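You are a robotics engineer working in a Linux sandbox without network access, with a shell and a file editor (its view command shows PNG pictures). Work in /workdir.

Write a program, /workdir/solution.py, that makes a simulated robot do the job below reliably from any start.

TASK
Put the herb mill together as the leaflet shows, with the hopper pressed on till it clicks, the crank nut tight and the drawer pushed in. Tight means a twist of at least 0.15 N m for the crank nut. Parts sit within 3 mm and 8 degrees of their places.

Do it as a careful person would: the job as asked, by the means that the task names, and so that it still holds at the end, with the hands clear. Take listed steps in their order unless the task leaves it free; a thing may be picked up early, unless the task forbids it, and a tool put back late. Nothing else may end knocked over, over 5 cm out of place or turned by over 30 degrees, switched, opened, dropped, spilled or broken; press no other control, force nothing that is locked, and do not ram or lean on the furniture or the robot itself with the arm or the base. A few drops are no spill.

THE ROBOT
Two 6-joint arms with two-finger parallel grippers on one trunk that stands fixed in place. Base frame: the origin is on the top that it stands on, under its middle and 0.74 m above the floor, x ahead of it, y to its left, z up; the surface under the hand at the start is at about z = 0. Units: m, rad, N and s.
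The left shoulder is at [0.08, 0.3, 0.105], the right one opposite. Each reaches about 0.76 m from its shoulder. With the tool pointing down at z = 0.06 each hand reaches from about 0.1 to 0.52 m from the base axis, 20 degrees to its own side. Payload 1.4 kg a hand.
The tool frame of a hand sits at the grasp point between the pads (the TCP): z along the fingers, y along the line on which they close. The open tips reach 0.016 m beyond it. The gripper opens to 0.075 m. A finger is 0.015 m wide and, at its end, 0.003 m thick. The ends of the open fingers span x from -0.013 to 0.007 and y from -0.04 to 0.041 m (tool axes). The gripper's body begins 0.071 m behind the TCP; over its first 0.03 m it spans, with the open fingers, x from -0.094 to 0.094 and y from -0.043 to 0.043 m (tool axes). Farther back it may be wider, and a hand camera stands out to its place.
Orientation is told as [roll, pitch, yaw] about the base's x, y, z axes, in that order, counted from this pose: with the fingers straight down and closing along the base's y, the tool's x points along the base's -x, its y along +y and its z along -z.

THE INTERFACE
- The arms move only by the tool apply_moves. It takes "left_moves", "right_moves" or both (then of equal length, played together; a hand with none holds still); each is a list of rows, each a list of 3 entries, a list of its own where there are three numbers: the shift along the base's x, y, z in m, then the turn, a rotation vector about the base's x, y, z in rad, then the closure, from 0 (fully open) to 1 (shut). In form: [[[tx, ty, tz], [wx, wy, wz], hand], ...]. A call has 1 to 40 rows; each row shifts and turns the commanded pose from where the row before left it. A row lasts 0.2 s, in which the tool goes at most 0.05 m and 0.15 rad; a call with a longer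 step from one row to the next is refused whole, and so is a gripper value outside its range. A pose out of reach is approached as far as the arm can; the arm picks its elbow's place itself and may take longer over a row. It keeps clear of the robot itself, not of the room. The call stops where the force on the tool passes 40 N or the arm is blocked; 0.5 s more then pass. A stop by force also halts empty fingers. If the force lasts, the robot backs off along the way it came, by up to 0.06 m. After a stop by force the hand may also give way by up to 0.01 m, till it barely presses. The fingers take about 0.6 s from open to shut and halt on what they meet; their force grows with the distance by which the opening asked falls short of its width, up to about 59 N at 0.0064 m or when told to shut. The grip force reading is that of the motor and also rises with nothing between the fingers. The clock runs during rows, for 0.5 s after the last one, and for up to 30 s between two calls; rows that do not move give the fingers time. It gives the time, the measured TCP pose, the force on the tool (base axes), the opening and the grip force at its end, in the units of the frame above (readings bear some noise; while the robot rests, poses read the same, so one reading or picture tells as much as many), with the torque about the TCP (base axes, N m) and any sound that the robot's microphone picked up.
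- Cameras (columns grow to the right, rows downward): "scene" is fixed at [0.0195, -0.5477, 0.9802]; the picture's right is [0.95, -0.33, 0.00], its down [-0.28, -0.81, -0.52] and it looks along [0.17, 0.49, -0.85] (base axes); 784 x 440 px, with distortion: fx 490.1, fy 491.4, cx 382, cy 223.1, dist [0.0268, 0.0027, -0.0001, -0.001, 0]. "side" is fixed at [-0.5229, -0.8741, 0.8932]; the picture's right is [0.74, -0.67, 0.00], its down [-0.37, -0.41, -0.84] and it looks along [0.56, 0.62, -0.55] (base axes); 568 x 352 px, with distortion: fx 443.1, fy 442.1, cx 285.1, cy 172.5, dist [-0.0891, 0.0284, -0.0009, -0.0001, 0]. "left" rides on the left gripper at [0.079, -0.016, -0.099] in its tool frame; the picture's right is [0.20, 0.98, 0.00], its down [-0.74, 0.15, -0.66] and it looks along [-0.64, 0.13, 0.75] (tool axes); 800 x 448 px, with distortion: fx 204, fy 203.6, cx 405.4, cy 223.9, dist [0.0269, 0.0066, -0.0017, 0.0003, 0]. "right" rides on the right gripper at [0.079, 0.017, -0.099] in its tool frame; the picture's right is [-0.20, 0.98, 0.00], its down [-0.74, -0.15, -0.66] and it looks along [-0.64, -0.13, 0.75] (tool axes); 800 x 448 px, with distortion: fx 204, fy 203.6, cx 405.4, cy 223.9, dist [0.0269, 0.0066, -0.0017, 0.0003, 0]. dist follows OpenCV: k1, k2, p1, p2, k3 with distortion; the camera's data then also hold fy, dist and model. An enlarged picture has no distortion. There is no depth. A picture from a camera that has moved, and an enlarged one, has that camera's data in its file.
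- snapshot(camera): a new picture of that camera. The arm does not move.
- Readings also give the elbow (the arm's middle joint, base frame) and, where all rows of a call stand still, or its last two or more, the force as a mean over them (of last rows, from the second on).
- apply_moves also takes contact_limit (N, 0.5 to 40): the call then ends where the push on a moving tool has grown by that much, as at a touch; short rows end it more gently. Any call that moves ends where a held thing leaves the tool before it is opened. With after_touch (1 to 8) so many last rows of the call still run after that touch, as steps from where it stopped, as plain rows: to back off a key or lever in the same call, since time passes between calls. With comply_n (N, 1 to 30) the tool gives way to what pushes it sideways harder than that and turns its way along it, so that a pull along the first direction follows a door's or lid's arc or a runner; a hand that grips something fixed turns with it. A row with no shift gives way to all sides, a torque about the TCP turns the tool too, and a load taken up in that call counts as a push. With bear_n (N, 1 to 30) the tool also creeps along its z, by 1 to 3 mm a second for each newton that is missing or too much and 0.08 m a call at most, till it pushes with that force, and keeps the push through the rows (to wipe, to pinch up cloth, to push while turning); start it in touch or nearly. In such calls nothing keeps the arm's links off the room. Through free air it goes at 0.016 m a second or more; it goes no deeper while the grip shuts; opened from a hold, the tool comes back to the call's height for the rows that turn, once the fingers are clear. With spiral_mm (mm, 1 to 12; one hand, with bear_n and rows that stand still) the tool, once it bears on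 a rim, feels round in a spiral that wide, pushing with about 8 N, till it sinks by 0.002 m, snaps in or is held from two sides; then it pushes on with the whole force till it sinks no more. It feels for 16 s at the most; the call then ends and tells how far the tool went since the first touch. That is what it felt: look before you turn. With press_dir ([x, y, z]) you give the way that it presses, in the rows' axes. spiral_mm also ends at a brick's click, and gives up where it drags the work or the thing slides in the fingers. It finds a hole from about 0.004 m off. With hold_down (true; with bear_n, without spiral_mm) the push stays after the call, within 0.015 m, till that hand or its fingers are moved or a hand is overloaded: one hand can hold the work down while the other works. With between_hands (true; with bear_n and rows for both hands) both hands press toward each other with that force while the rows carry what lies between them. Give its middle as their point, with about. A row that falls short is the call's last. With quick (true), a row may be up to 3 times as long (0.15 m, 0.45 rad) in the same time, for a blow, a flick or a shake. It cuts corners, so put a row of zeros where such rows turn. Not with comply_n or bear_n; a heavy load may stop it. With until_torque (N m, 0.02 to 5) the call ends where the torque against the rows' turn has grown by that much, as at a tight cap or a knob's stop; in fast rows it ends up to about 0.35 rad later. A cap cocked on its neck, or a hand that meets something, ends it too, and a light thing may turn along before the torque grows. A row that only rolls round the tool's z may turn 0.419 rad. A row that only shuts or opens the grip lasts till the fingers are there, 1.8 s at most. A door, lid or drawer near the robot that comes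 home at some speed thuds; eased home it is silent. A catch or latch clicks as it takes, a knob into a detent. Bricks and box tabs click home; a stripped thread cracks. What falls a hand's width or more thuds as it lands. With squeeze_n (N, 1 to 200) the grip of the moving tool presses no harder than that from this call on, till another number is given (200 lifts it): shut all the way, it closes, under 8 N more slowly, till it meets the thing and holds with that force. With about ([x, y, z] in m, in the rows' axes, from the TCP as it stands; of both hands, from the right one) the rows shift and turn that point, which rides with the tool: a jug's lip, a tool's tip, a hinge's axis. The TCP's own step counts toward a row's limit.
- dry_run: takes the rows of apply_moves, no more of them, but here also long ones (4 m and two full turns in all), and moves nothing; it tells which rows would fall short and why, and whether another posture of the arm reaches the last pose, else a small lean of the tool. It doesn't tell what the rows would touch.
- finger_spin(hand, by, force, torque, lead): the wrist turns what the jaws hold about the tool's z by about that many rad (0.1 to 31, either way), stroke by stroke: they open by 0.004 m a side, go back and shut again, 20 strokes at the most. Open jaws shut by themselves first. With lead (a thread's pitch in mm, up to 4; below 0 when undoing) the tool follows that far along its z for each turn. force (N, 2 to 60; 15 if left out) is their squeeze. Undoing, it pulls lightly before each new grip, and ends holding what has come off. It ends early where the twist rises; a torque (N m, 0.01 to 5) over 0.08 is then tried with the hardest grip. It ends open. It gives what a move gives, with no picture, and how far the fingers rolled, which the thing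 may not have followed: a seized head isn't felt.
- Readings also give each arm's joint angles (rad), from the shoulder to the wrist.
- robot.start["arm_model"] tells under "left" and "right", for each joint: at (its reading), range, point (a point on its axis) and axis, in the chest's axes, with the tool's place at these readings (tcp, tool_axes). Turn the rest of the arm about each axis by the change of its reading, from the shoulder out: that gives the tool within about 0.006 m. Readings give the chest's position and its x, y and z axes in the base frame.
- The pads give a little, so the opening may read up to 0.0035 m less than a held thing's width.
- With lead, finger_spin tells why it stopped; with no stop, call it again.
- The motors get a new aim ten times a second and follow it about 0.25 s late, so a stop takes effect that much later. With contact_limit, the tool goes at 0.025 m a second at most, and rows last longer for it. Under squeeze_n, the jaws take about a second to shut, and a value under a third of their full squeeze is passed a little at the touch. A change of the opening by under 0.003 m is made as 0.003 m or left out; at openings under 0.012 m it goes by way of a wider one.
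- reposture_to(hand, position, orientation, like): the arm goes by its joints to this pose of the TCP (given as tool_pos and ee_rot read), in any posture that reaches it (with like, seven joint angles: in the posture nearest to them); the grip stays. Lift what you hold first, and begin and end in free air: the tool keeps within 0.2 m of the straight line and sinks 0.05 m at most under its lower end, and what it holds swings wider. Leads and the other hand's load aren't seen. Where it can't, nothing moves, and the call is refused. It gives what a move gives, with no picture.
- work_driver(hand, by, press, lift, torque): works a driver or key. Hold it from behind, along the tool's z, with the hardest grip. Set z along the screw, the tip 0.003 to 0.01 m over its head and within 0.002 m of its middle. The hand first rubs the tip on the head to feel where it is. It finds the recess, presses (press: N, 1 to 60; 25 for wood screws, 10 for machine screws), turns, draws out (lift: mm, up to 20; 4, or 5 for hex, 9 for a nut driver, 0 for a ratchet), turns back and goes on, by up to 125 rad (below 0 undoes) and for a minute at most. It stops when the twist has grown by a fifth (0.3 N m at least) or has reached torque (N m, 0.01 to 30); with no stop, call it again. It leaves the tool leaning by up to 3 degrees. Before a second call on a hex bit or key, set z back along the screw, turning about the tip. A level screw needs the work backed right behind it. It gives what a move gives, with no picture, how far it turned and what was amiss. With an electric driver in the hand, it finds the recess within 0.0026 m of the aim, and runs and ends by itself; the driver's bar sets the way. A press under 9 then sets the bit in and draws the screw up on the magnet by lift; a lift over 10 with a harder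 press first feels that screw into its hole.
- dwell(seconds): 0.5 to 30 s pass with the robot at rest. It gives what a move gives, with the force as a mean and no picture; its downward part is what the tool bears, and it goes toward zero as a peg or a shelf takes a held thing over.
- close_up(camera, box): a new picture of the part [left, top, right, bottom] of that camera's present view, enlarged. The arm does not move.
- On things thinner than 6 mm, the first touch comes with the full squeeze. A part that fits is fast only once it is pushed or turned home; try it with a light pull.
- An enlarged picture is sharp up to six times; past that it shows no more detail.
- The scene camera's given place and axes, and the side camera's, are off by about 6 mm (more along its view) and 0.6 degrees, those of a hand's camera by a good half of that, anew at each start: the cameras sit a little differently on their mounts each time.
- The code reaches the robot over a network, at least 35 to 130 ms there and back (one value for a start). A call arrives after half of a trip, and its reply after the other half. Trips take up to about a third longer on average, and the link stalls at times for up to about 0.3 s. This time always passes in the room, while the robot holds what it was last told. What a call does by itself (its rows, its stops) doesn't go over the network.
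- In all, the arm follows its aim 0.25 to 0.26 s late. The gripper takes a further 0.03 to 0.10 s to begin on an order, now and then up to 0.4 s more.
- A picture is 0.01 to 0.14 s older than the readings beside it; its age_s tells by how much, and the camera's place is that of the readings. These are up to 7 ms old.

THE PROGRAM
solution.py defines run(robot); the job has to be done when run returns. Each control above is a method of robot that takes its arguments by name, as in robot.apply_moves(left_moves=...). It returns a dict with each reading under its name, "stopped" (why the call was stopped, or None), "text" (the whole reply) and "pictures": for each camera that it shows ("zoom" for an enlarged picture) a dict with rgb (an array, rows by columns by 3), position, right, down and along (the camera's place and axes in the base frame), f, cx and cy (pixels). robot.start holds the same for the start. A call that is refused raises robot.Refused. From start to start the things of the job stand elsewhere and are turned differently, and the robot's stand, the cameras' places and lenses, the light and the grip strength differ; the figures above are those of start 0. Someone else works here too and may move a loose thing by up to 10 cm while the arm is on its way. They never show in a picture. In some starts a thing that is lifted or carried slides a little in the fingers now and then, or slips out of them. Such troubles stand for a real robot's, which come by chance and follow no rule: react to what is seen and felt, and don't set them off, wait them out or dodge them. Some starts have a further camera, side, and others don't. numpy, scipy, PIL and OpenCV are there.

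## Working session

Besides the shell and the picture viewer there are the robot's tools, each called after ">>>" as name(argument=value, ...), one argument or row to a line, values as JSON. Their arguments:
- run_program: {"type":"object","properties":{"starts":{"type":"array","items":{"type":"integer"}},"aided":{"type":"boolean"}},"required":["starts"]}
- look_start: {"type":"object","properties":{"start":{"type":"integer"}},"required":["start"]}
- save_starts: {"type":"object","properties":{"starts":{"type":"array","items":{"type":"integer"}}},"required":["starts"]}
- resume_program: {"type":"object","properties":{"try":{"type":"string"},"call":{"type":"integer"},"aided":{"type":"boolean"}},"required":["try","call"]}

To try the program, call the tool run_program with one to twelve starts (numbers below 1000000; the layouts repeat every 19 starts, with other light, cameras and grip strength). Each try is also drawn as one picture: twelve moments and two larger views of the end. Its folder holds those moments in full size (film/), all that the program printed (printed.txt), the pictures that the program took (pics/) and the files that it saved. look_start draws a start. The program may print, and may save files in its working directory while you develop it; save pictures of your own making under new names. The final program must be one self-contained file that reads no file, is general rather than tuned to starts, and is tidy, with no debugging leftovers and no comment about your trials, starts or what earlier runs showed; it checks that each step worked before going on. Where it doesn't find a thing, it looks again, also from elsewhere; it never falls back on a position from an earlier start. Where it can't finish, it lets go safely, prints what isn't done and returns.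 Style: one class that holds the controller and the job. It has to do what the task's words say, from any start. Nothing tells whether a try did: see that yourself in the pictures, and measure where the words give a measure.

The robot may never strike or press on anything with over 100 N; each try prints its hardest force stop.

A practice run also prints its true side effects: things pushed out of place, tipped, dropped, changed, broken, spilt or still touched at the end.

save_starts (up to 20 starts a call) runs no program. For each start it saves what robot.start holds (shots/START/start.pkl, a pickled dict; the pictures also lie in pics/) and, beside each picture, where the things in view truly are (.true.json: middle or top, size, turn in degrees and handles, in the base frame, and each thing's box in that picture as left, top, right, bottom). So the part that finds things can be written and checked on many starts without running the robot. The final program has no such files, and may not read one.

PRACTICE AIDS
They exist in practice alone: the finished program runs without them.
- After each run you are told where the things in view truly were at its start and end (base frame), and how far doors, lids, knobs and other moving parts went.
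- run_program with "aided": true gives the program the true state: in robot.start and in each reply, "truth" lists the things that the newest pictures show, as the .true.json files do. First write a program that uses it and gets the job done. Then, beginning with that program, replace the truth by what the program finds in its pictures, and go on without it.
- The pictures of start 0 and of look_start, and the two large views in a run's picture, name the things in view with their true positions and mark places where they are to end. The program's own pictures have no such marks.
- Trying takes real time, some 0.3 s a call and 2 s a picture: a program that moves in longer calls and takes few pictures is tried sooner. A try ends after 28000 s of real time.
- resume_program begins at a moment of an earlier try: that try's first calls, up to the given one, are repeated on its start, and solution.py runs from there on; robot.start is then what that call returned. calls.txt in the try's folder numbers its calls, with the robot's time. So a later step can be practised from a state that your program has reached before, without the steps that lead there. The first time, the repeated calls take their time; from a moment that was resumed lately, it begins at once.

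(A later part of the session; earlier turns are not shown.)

View /workdir/v/a.png

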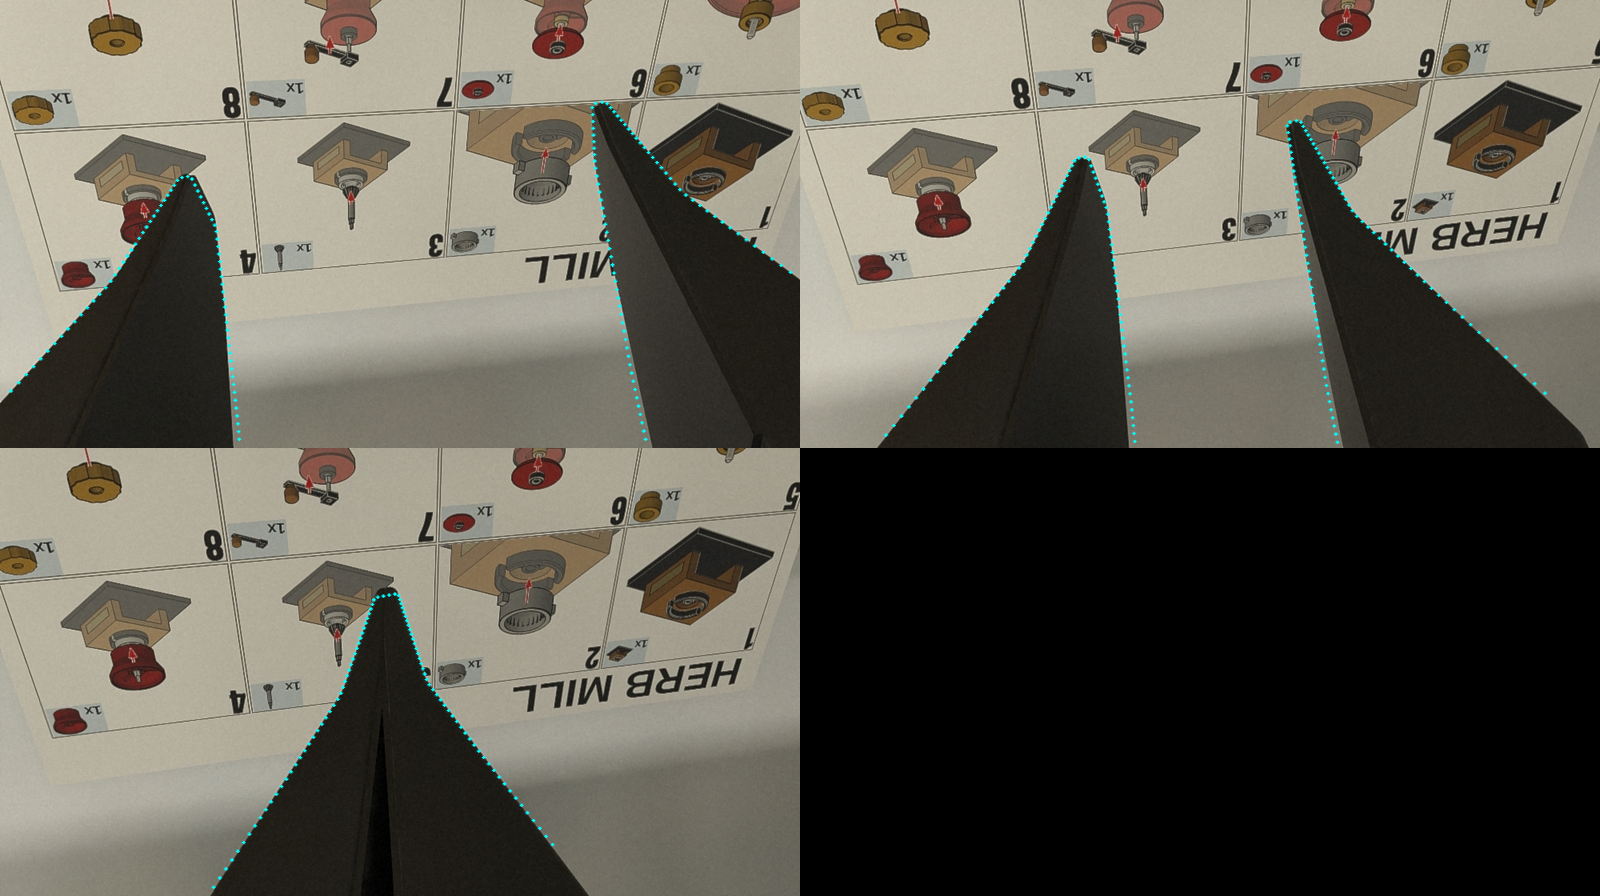

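```bash
cd /workdir; ls; wc -l src/*; cat src/a_geometry.py
```

```text
__pycache__
arm0.pkl
arm0.py
arm10.pkl
arm8.pkl
core.py
lib.py
m_arm.py
m_arm2.py
m_arm3.py
m_base.py
m_parts.py
mont.py
off.py
pics
room.py
runs
shapes0.py
shapes1.py
shots
solution.py
src
start0
t_fingers.py
t_match.py
v
vis.py
  158 src/a_geometry.py
  252 src/b_shapes.py
  247 src/c_vision.py
  657 total
"""Puts the herb mill together with two soft, imprecise arms.

Every thing is a small model whose edges are matched in the hand cameras' pictures. One Kalman filter
turns those matches into the things' poses and into a calibration of both arms. Each part is then picked,
lined up over its seat under the eyes of both cameras, let down and checked, in the leaflet's order.

Poses are 4 x 4 matrices, and a twist is a shift and a rotation vector about a pose's own origin.
Most helpers take stacks of either. Units are metres and radians.
"""
from types import SimpleNamespace as Record

import cv2
import numpy as np
from numpy.linalg import norm
from scipy.linalg import block_diag
from scipy.spatial.transform import Rotation

PI = np.pi
X, Y, Z = 0, 1, 2
UP = np.array([0., 0., 1.])


# ---------------------------------------------------------------- poses

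def shift(*where):
    """A translation, given as one vector or as x, y and z."""
    p = np.asarray(where[0], float) if len(where) == 1 else np.stack(np.broadcast_arrays(*where), -1)
    pose = np.tile(np.eye(4), p.shape[:-1] + (1, 1))
    pose[..., :3, 3] = p
    return pose


def turn(axis, angle):
    """A rotation about the X, Y or Z axis."""
    pose = np.tile(np.eye(4), np.shape(angle) + (1, 1))
    i, j = (axis + 1) % 3, (axis + 2) % 3
    pose[..., i, i] = pose[..., j, j] = np.cos(angle)
    pose[..., j, i] = np.sin(angle)
    pose[..., i, j] = -np.sin(angle)
    return pose


def inverse(pose):
    back = pose.copy()
    back[..., :3, :3] = pose[..., :3, :3].swapaxes(-1, -2)
    back[..., :3, 3:] = -back[..., :3, :3] @ pose[..., :3, 3:]
    return back


def moved(pose, points):
    points = np.asarray(points, float)
    origin = pose[..., :3, 3] if points.ndim == 1 else pose[..., None, :3, 3]
    return points @ pose[..., :3, :3].swapaxes(-1, -2) + origin


def nudged(pose, twist):
    twist = np.asarray(twist, float)
    out = shift(pose[..., :3, 3] + twist[..., :3])
    spin = Rotation.from_rotvec(twist[..., 3:].reshape(-1, 3)).as_matrix()
    out[..., :3, :3] = spin.reshape(twist.shape[:-1] + (3, 3)) @ pose[..., :3, :3]
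    return out


def twist_between(a, b):
    """The twist that nudges pose a into pose b."""
    spin = b[..., :3, :3] @ a[..., :3, :3].swapaxes(-1, -2)
    angles = Rotation.from_matrix(spin.reshape(-1, 3, 3)).as_rotvec().reshape(spin.shape[:-1])
    return np.concatenate([b[..., :3, 3] - a[..., :3, 3], angles], -1)


def lever(arm):
    """The matrix that carries a twist over to a point that lies further on by the vector arm."""
    matrix = np.eye(6)
    matrix[:3, 3:] = np.cross(arm, np.eye(3))
    return matrix


def unit(v):
    return v / (norm(v, axis=-1, keepdims=True) + 1e-12)


def spread(*deviations):
    return np.diag(np.square(deviations))


def heading(pose):
    return np.arctan2(pose[..., 1, 0], pose[..., 0, 0])


def wrapped(angle, period=2 * PI):
    return (angle + period / 2) % period - period / 2


def every(*choices):
    """All combinations of the choices, one flat array for each."""
    return [grid.ravel() for grid in np.meshgrid(*choices, indexing="ij")]


def thinned(count, most):
    return np.linspace(0, count - 1, min(count, most)).astype(int)


# ---------------------------------------------------------------- the arm

SHOULDER = np.array([.02, 0, .1052])
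UPPER_ARM, FOREARM, ELBOW_CRANK, WRIST = .264, .245, .06, .0739
WRIST_TO_TCP = np.array([.044, 0, .1664])
JOINT_AXES = (Z, Y, Y, Y, X, Z)
JOINT_RANGE = np.array([[-2.5, -1.536, .035, -1.536, -1.536, -2.06], [2.5, 2.06, 3.054, 1.536, 1.536, 2.06]])
FINGERS_DOWN = turn(Y, PI)
FULL_GAP = .075


def arm_frames(joints):
    """The frames of the six joints and of the tool, from the arm's foot."""
    links = ([0, 0, 0], SHOULDER, [0, 0, UPPER_ARM], [-ELBOW_CRANK, 0, FOREARM], [0, 0, WRIST], [0, 0, 0])
    frames = [np.eye(4)]
    for i, link in enumerate(links):
        frames.append(frames[-1] @ shift(link) @ turn(JOINT_AXES[i], joints[..., i]))
    return frames[1:] + [frames[-1] @ shift(WRIST_TO_TCP)]


def arm_joints(tool):
    """The joints for a tool pose. Out of reach, the elbow comes out beyond its range."""
    wrist = moved(tool, -WRIST_TO_TCP)
    swing = np.arctan2(wrist[..., Y], wrist[..., X])
    axes = turn(Z, -swing) @ tool
    pitch = np.arctan2(axes[..., X, Z], axes[..., Z, Z]) % (2 * PI)
    out = np.hypot(wrist[..., X], wrist[..., Y]) - SHOULDER[X] - WRIST * np.sin(pitch)
    up = wrist[..., Z] - SHOULDER[Z] - WRIST * np.cos(pitch)
    fore = np.hypot(FOREARM, ELBOW_CRANK)
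    cosine = (out ** 2 + up ** 2 - UPPER_ARM ** 2 - fore ** 2) / (2 * UPPER_ARM * fore)
    bend = np.arccos(np.clip(cosine, -1, 1))
    shoulder = np.arctan2(out, up) - np.arctan2(fore * np.sin(bend), UPPER_ARM + fore * np.cos(bend))
    elbow = np.where(cosine < .95, bend + np.arctan2(ELBOW_CRANK, FOREARM), -1)
    return np.stack([swing, shoulder, elbow, pitch - shoulder - elbow, -np.arcsin(np.clip(axes[..., Y, Z], -1, 1)),
                     np.arctan2(axes[..., Y, X], axes[..., Y, Y])], -1)


def joint_room(joints):
    return np.minimum(joints - JOINT_RANGE[0], JOINT_RANGE[1] - joints).min(-1)


def joint_twists(frames):
    """The tool's twist for a turn of each joint, as columns."""
    axes = np.array([frame[:3, axis] for frame, axis in zip(frames, JOINT_AXES)])
    arms = np.array([frames[-1][:3, 3] - frame[:3, 3] for frame in frames[:6]])
    return np.vstack([np.cross(axes, arms).T, axes.T])


def overhang(joints):
    """How far the hand hangs out beyond each joint, about its mean; the links sag in proportion."""
    pitch = np.cumsum(joints[..., 1:4], -1)
    links = np.sin(pitch) * [UPPER_ARM, FOREARM, .15] - [.08, .22, .04]
    out = np.zeros(joints.shape)
    out[..., 1:4] = np.cumsum(links[..., ::-1], -1)[..., ::-1]
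    return out
```

```bash
cd /workdir; cat src/b_shapes.py
```

```text
# ---------------------------------------------------------------- shapes

# Paints, each a range of redness, log(r / g), and of blueness, log(r b / g / g).
ANY, GREEN, GREY, BOARD, WOOD, RED, BRASS = range(7)
PAINTS = np.array([[-99, 99, -99, 99], [-.9, -.13, -1.2, -.15], [-.13, .13, -.2, .2], [.08, .3, -.32, -.05],
                   [.24, .8, -.47, .05], [.4, 99, .15, 99], [-.13, 1.2, -99, -.48]], np.float32)


def solid(faces=(), paint=ANY, points=(), tangents=(), cones=(), boxes=(), lathes=()):
    """A shape: painted triangles, points along its edges, cones that give outlines, and bodies to keep off."""
    faces = np.reshape(faces, (-1, 3, 3))
    return Record(faces=faces, paints=np.broadcast_to(paint, len(faces)).astype(int),
                  points=np.reshape(points, (-1, 3)), tangents=np.reshape(tangents, (-1, 3)),
                  cones=list(cones), boxes=list(boxes), lathes=list(lathes))


def joined(*shapes):
    stack = {key: np.concatenate([vars(s)[key] for s in shapes]) for key in ("faces", "paints", "points", "tangents")}
    lists = {key: [item for s in shapes for item in vars(s)[key]] for key in ("cones", "boxes", "lathes")}
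    return Record(**stack, **lists)


def placed(pose, shape):
    return solid(moved(pose, shape.faces.reshape(-1, 3)), shape.paints, moved(pose, shape.points),
                 shape.tangents @ pose[:3, :3].T,
                 *[[(pose @ own, size) for own, size in items] for items in (shape.cones, shape.boxes, shape.lathes)])


def wire(corners, step):
    """Visible edges along a chain of corners."""
    corners = np.array(corners, float)
    pieces = []
    for a, b in zip(corners, corners[1:]):
        n = max(1, round(norm(b - a) / step))
        pieces.append(solid(points=a + np.outer((np.arange(n) + .5) / n, b - a), tangents=np.tile(unit(b - a), (n, 1))))
    return joined(*pieces)


def loft(loops, paint):
    """The skin over a stack of four-cornered loops."""
    loops = np.array(loops, float)
    quads = [loops[0], loops[-1]] + [np.array([a[i - 1], a[i], b[i], b[i - 1]])
                                     for a, b in zip(loops, loops[1:]) for i in range(4)]
    return solid([quad[[0, i, i + 1]] for quad in quads for i in (1, 2)], paint)


def block(low, high, paint, step=None):
    """A box; with a step, its twelve edges are visible."""
    (x0, y0, z0), (x1, y1, z1) = low, high
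    loops = [[(x0, y0, z), (x1, y0, z), (x1, y1, z), (x0, y1, z)] for z in (z0, z1)]
    edges = [wire(chain, step) for chain in [loop + loop[:1] for loop in loops] + list(zip(*loops))] if step else []
    return joined(loft(loops, paint), *edges, solid(boxes=[(shift(np.add(low, high) / 2), np.subtract(high, low) / 2)]))


def lathe(profile, paint, step, smooth=(), arc=(0, 2 * PI)):
    """A turned body from (radius, height) corners, with one paint or one for each stretch between them.

    Every corner makes a visible circle, but for those listed as smooth.
    """
    profile = np.array(profile, float)
    span = arc[1] - arc[0]
    around = np.linspace(*arc, int((14 + 450 * profile[:, 0].max()) * span / 2 / PI) + 2)

    def circle(radius, height, angles):
        return np.c_[radius * np.cos(angles), radius * np.sin(angles), np.full(len(angles), height)]

    pieces = [solid(lathes=[(np.eye(4), profile)])]
    for i, (radius, height) in enumerate(profile):
        if radius > 0 and i not in smooth:
            n = max(12, int(radius * span / step))
            angles = arc[0] + (np.arange(n) + .5) / n * span
            pieces.append(solid(points=circle(radius, height, angles), tangents=circle(1, 0, angles + PI / 2)))
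    for low, high, colour in zip(profile, profile[1:], np.broadcast_to(paint, len(profile) - 1)):
        p, q = circle(*low, around), circle(*high, around)
        faces = [np.stack(corners, 1) for corners, radius in (((p[:-1], p[1:], q[1:]), low[0]),
                                                              ((p[:-1], q[:-1], q[1:]), high[0])) if radius > 0]
        count = round((high[1] - low[1]) / step)
        pieces.append(solid(np.concatenate(faces), colour, cones=[(np.eye(4), (*low, *high, count))] * int(count > 0)))
        if span < 2 * PI:
            pieces += [wire([p[end], q[end]], step) for end in (0, -1)]
    return joined(*pieces)


def distance_to(shape, points):
    """The distance of points from the shape's surface; inside a box it is negative."""
    nearest = np.full(len(points), np.inf)
    for pose, half in shape.boxes:
        beyond = np.abs(moved(inverse(pose), points)) - half
        nearest = np.minimum(nearest, norm(np.maximum(beyond, 0), axis=1) + np.minimum(beyond.max(1), 0))
    for pose, profile in shape.lathes:
        local = moved(inverse(pose), points)
        r, z = np.hypot(local[:, :1], local[:, 1:2]) - profile[:-1, 0], local[:, 2:] - profile[:-1, 1]
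        dr, dz = np.diff(profile, axis=0).T
        along = np.clip((r * dr + z * dz) / (dr ** 2 + dz ** 2), 0, 1)
        nearest = np.minimum(nearest, np.hypot(r - along * dr, z - along * dz).min(1))
    return nearest


def surface_points(shape, count):
    """Points spread over the shape by area, and their paints."""
    faces = shape.faces
    area = np.cumsum(norm(np.cross(faces[:, 1] - faces[:, 0], faces[:, 2] - faces[:, 0]), axis=1))
    chosen = np.searchsorted(area, (np.arange(count) + .5) / count * area[-1])
    weights = np.random.default_rng(0).dirichlet([1, 1, 1], count)
    return (faces[chosen] * weights[..., None]).sum(1), shape.paints[chosen]


def outposts(shape, count):
    """A few points that span the shape, each as far as can be from those before."""
    points = np.vstack([shape.faces.reshape(-1, 3), surface_points(shape, 300)[0]])
    away, chosen = norm(points - points.mean(0), axis=1), []
    for _ in range(count):
        chosen.append(points[away.argmax()])
        away = np.minimum(away if len(chosen) > 1 else np.inf, norm(points - chosen[-1], axis=1))
    return np.array(chosen)


# A finger in sections: z, x of its sloping edge, and y of its inner and outer face beyond half the gap.
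FINGER = np.array([[.016, -.006, 0, .0023], [-.012, -.032, 0, .0075], [-.03, -.05, .001, .015],
                   [-.048, -.07, .003, .023], [-.058, -.094, .004, .028], [-.07, -.094, .004, .028]])
FINGER_BACK = .007
PALM = block([-.097, -.049, -.094], [.008, .049, -.071], ANY)


def finger_shapes(gap):
    fingers = []
    for side in (1, -1):
        loops = np.array([[(x, side * (gap / 2 + y), z) for x, y in
                           ((FINGER_BACK, outer), (FINGER_BACK, inner), (edge, inner), (edge, outer))]
                          for z, edge, inner, outer in FINGER])
        chains = [loops[:4, 0], loops[:3, 2], loops[:3, 3], loops[0, :3]]
        fingers.append(joined(loft(loops, GREY), *[wire(chain, .0015) for chain in chains]))
    return fingers


def hand_balls(gap):
    """Balls (x, y, z, radius) in the tool frame that fill the hand."""
    balls = []
    for z in (.015, .011, .005, -.002, -.01, -.02, -.032, -.046, -.06):
        edge, inner, outer = (np.interp(-z, -FINGER[:, 0], FINGER[:, i]) for i in (1, 2, 3))
        radius = (outer - inner) / 2
        balls += [(x, side * (gap / 2 + inner + radius), z, radius) for side in (1, -1)
                  for x in np.linspace(edge + radius, FINGER_BACK - radius, 3 if z > -.015 else 4)]
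    balls += [(x, y, -.083, .018) for x in (-.083, -.058, -.031, -.006) for y in (-.035, 0, .035)]
    balls += [(-.044, 0, -.11, .036), (-.044, 0, -.14, .036), (-.044, 0, -.175, .048)]
    balls += [(.085, 0, -.106, .033), (.05, 0, -.113, .018), (.015, 0, -.119, .016)]
    return np.array(balls)


# Balls that fill the links: the joint whose frame they are in, then x, y, z and radius.
LINK_BALLS = ([(0, .01, 0, .09, .06)] + [(1, 0, 0, z, .045) for z in (.06, .13, .2, .264)]
              + [(2, -.05, 0, z, .045) for z in (.02, .09, .16)] + [(3, 0, 0, 0, .05)])


def base_shape():
    side, front, top, plate, door, roof, hole, step = .05, -.05, .058, .012, .036, .046, .018, .002
    collar = [(.031, top), (.031, .0688), (.0303, .0695), (.0255, .0695), (.0243, .0683), (.0243, top)]
    slot = .171
    outline = [[(-side, front, top), (side, front, top), (side, side, top), (-side, side, top), (-side, front, top),
                (-side, front, plate), (-door, front, plate), (-door, front, roof), (door, front, roof),
                (door, front, plate), (side, front, plate), (side, front, top)],
               [(side, front, plate), (side, side, plate), (side, side, top)],
               [(side, side, plate), (-side, side, plate), (-side, side, top)],
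               [(-side, side, plate), (-side, front, plate)]]
    return joined(block([-.075, -.088, 0], [.075, .062, plate], GREY, 2 * step),
                  block([-side, front, roof], [side, -.025, top], WOOD), block([-side, .025, roof], [side, side, top], WOOD),
                  block([-side, front, roof], [-.025, side, top], WOOD), block([.025, front, roof], [side, side, top], WOOD),
                  block([-side, front, plate], [-door, side, roof], WOOD), block([door, front, plate], [side, side, roof], WOOD),
                  block([-door, .04, plate], [door, side, roof], WOOD),
                  lathe(collar, GREY, step / 2, (1, 4), (slot, PI - slot)),
                  lathe(collar, GREY, step / 2, (1, 4), (PI + slot, 2 * PI - slot)),
                  lathe([(.037, top), (hole, top), (hole, roof)], WOOD, step / 2, (0,)),
                  lathe([(.008, roof), (.008, .054), (.0045, .054), (.0045, roof)], GREY, step / 2, (0, 3)),
                  *[wire(chain, step) for chain in outline])


def ring_shape():
    wall = [(.0163, 0), (.0235, 0), (.0235, .024), (.0189, .024), (.0163, 0)]
    lug = block([.0235, -.0037, 0], [.03, .0037, .0096], ANY, .001)
    return joined(lathe(wall, [GREY, ANY, GREY, ANY], .001, (4,)), lug, placed(turn(Z, PI), lug))


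def spindle_shape():
    shaft = [(0, 0), (.004, 0), (.004, .012), (.015, .012), (.0077, .033), (.0058, .033), (.0058, .0875), (0, .0875)]
    thread = [(.003, .099), (.003, .111), (.002, .113), (0, .113)]
    return joined(lathe(shaft, [ANY, ANY, ANY, ANY, GREY, ANY, GREY], .001),
                  block([-.0036, -.0036, .0875], [.0036, .0036, .099], ANY, .0007), lathe(thread, GREY, .0007, (0, 1)))


def hopper_shape():
    wall = [(.0315, 0), (.0335, 0), (.0335, .026), (.045, .0512), (.045, .06), (.0416, .06), (.0416, .0512),
            (.0285, .022), (.0315, .015), (.0315, 0)]
    hub = [(.0132, .038), (.0132, .0467), (.009, .0467), (.009, .038)]
    return joined(lathe(wall, RED, .002, (2, 3, 6, 7, 8, 9)), lathe(hub, RED, .0012, (0, 3)))


def bush_shape():
    wall = [(.0062, 0), (.0083, 0), (.0083, .0075), (.0115, .0075), (.0115, .0187), (.0062, .0187), (.0062, 0)]
    return lathe(wall, [BRASS] * 5 + [ANY], .0007, (6,))


def lid_shape():
    disc = [(.0065, 0), (.0405, 0), (.0405, .0055), (.045, .0055), (.045, .008), (.013, .011), (.013, .021),
            (.0066, .021), (.0065, 0)]
    return lathe(disc, [RED] * 5 + [GREY, GREY, ANY], .0015, (2, 8))


def crank_shape():
    half, top, hole = .0112, .012, .0039
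    square = [(hole, hole), (-hole, hole), (-hole, -hole), (hole, -hole), (hole, hole)]
    knob = [(.007, .005), (.01, .016), (.01, .029), (.0065, .034), (0, .034)]
    return joined(block([-half, -half, 0], [half, half, top], GREY, .0012),
                  *[wire([(x, y, z) for x, y in square], .0006) for z in (0, top)],
                  block([half, -.0075, 0], [.0865, .0075, .005], GREY, .002),
                  placed(shift(.0765, 0, 0), lathe(knob, WOOD, .0012, (0, 1, 2, 3))))


def nut_shape():
    wall = [(.0033, 0), (.009, 0), (.009, .0045), (.0126, .0045), (.0126, .014), (.0033, .014), (.0033, 0)]
    return lathe(wall, [BRASS] * 5 + [ANY], .0007, (6,))


def drawer_shape():
    side, top, back, front, wall, step = .0352, .032, .0565, -.0308, .004, .002
    edges = []
    for x, y, heights in ((side, back, (0, top)), (side - wall, back - wall, (wall, top))):
        edges += [[(-x, front, z), (-x, y, z), (x, y, z), (x, front, z)] for z in heights]
        edges += [[(corner, y, z) for z in heights] for corner in (x, -x)]
    knob = lathe([(.0067, .0387), (.0067, .0447), (.0102, .0447), (.0102, .0567), (0, .0567)], BRASS, step / 2)
    return joined(block([-side, front, 0], [wall - side, back, top], WOOD), block([side - wall, front, 0], [side, back, top], WOOD),
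                  block([-side, back - wall, 0], [side, back, top], WOOD), block([-side, front, 0], [side, back, wall], WOOD),
                  block([-.042, -.0387, 0], [.042, front, .0373], WOOD, step),
                  placed(shift(0, 0, .0188) @ turn(X, PI / 2), knob), *[wire(chain, step) for chain in edges])


BOARD_HALF, BOARD_TOP = np.array([.165, .15]), .008


def board_shape():
    x, y = BOARD_HALF
    rim = [(x, y, BOARD_TOP), (-x, y, BOARD_TOP), (-x, -y, BOARD_TOP), (x, -y, BOARD_TOP), (x, y, BOARD_TOP)]
    return joined(block([-x, -y, 0], [x, y, BOARD_TOP], BOARD), wire(rim, .006))


def leaflet_shape():
    half, length = .21, .3
    rim = [(0, half, 0), (0, -half, 0), (0, -half, length), (0, half, length), (0, half, 0)]
    sheet = joined(block([0, -half, 0], [.003, half, length], GREY), wire(rim, .008))
    stand = block([-.02, -half, 0], [.097, half, .004], GREY), block([.02, -half, 0], [.06, half, .19], GREY)
    return joined(placed(shift(-.093, 0, .001) @ turn(Y, .52), sheet), solid(boxes=joined(*stand).boxes))
```

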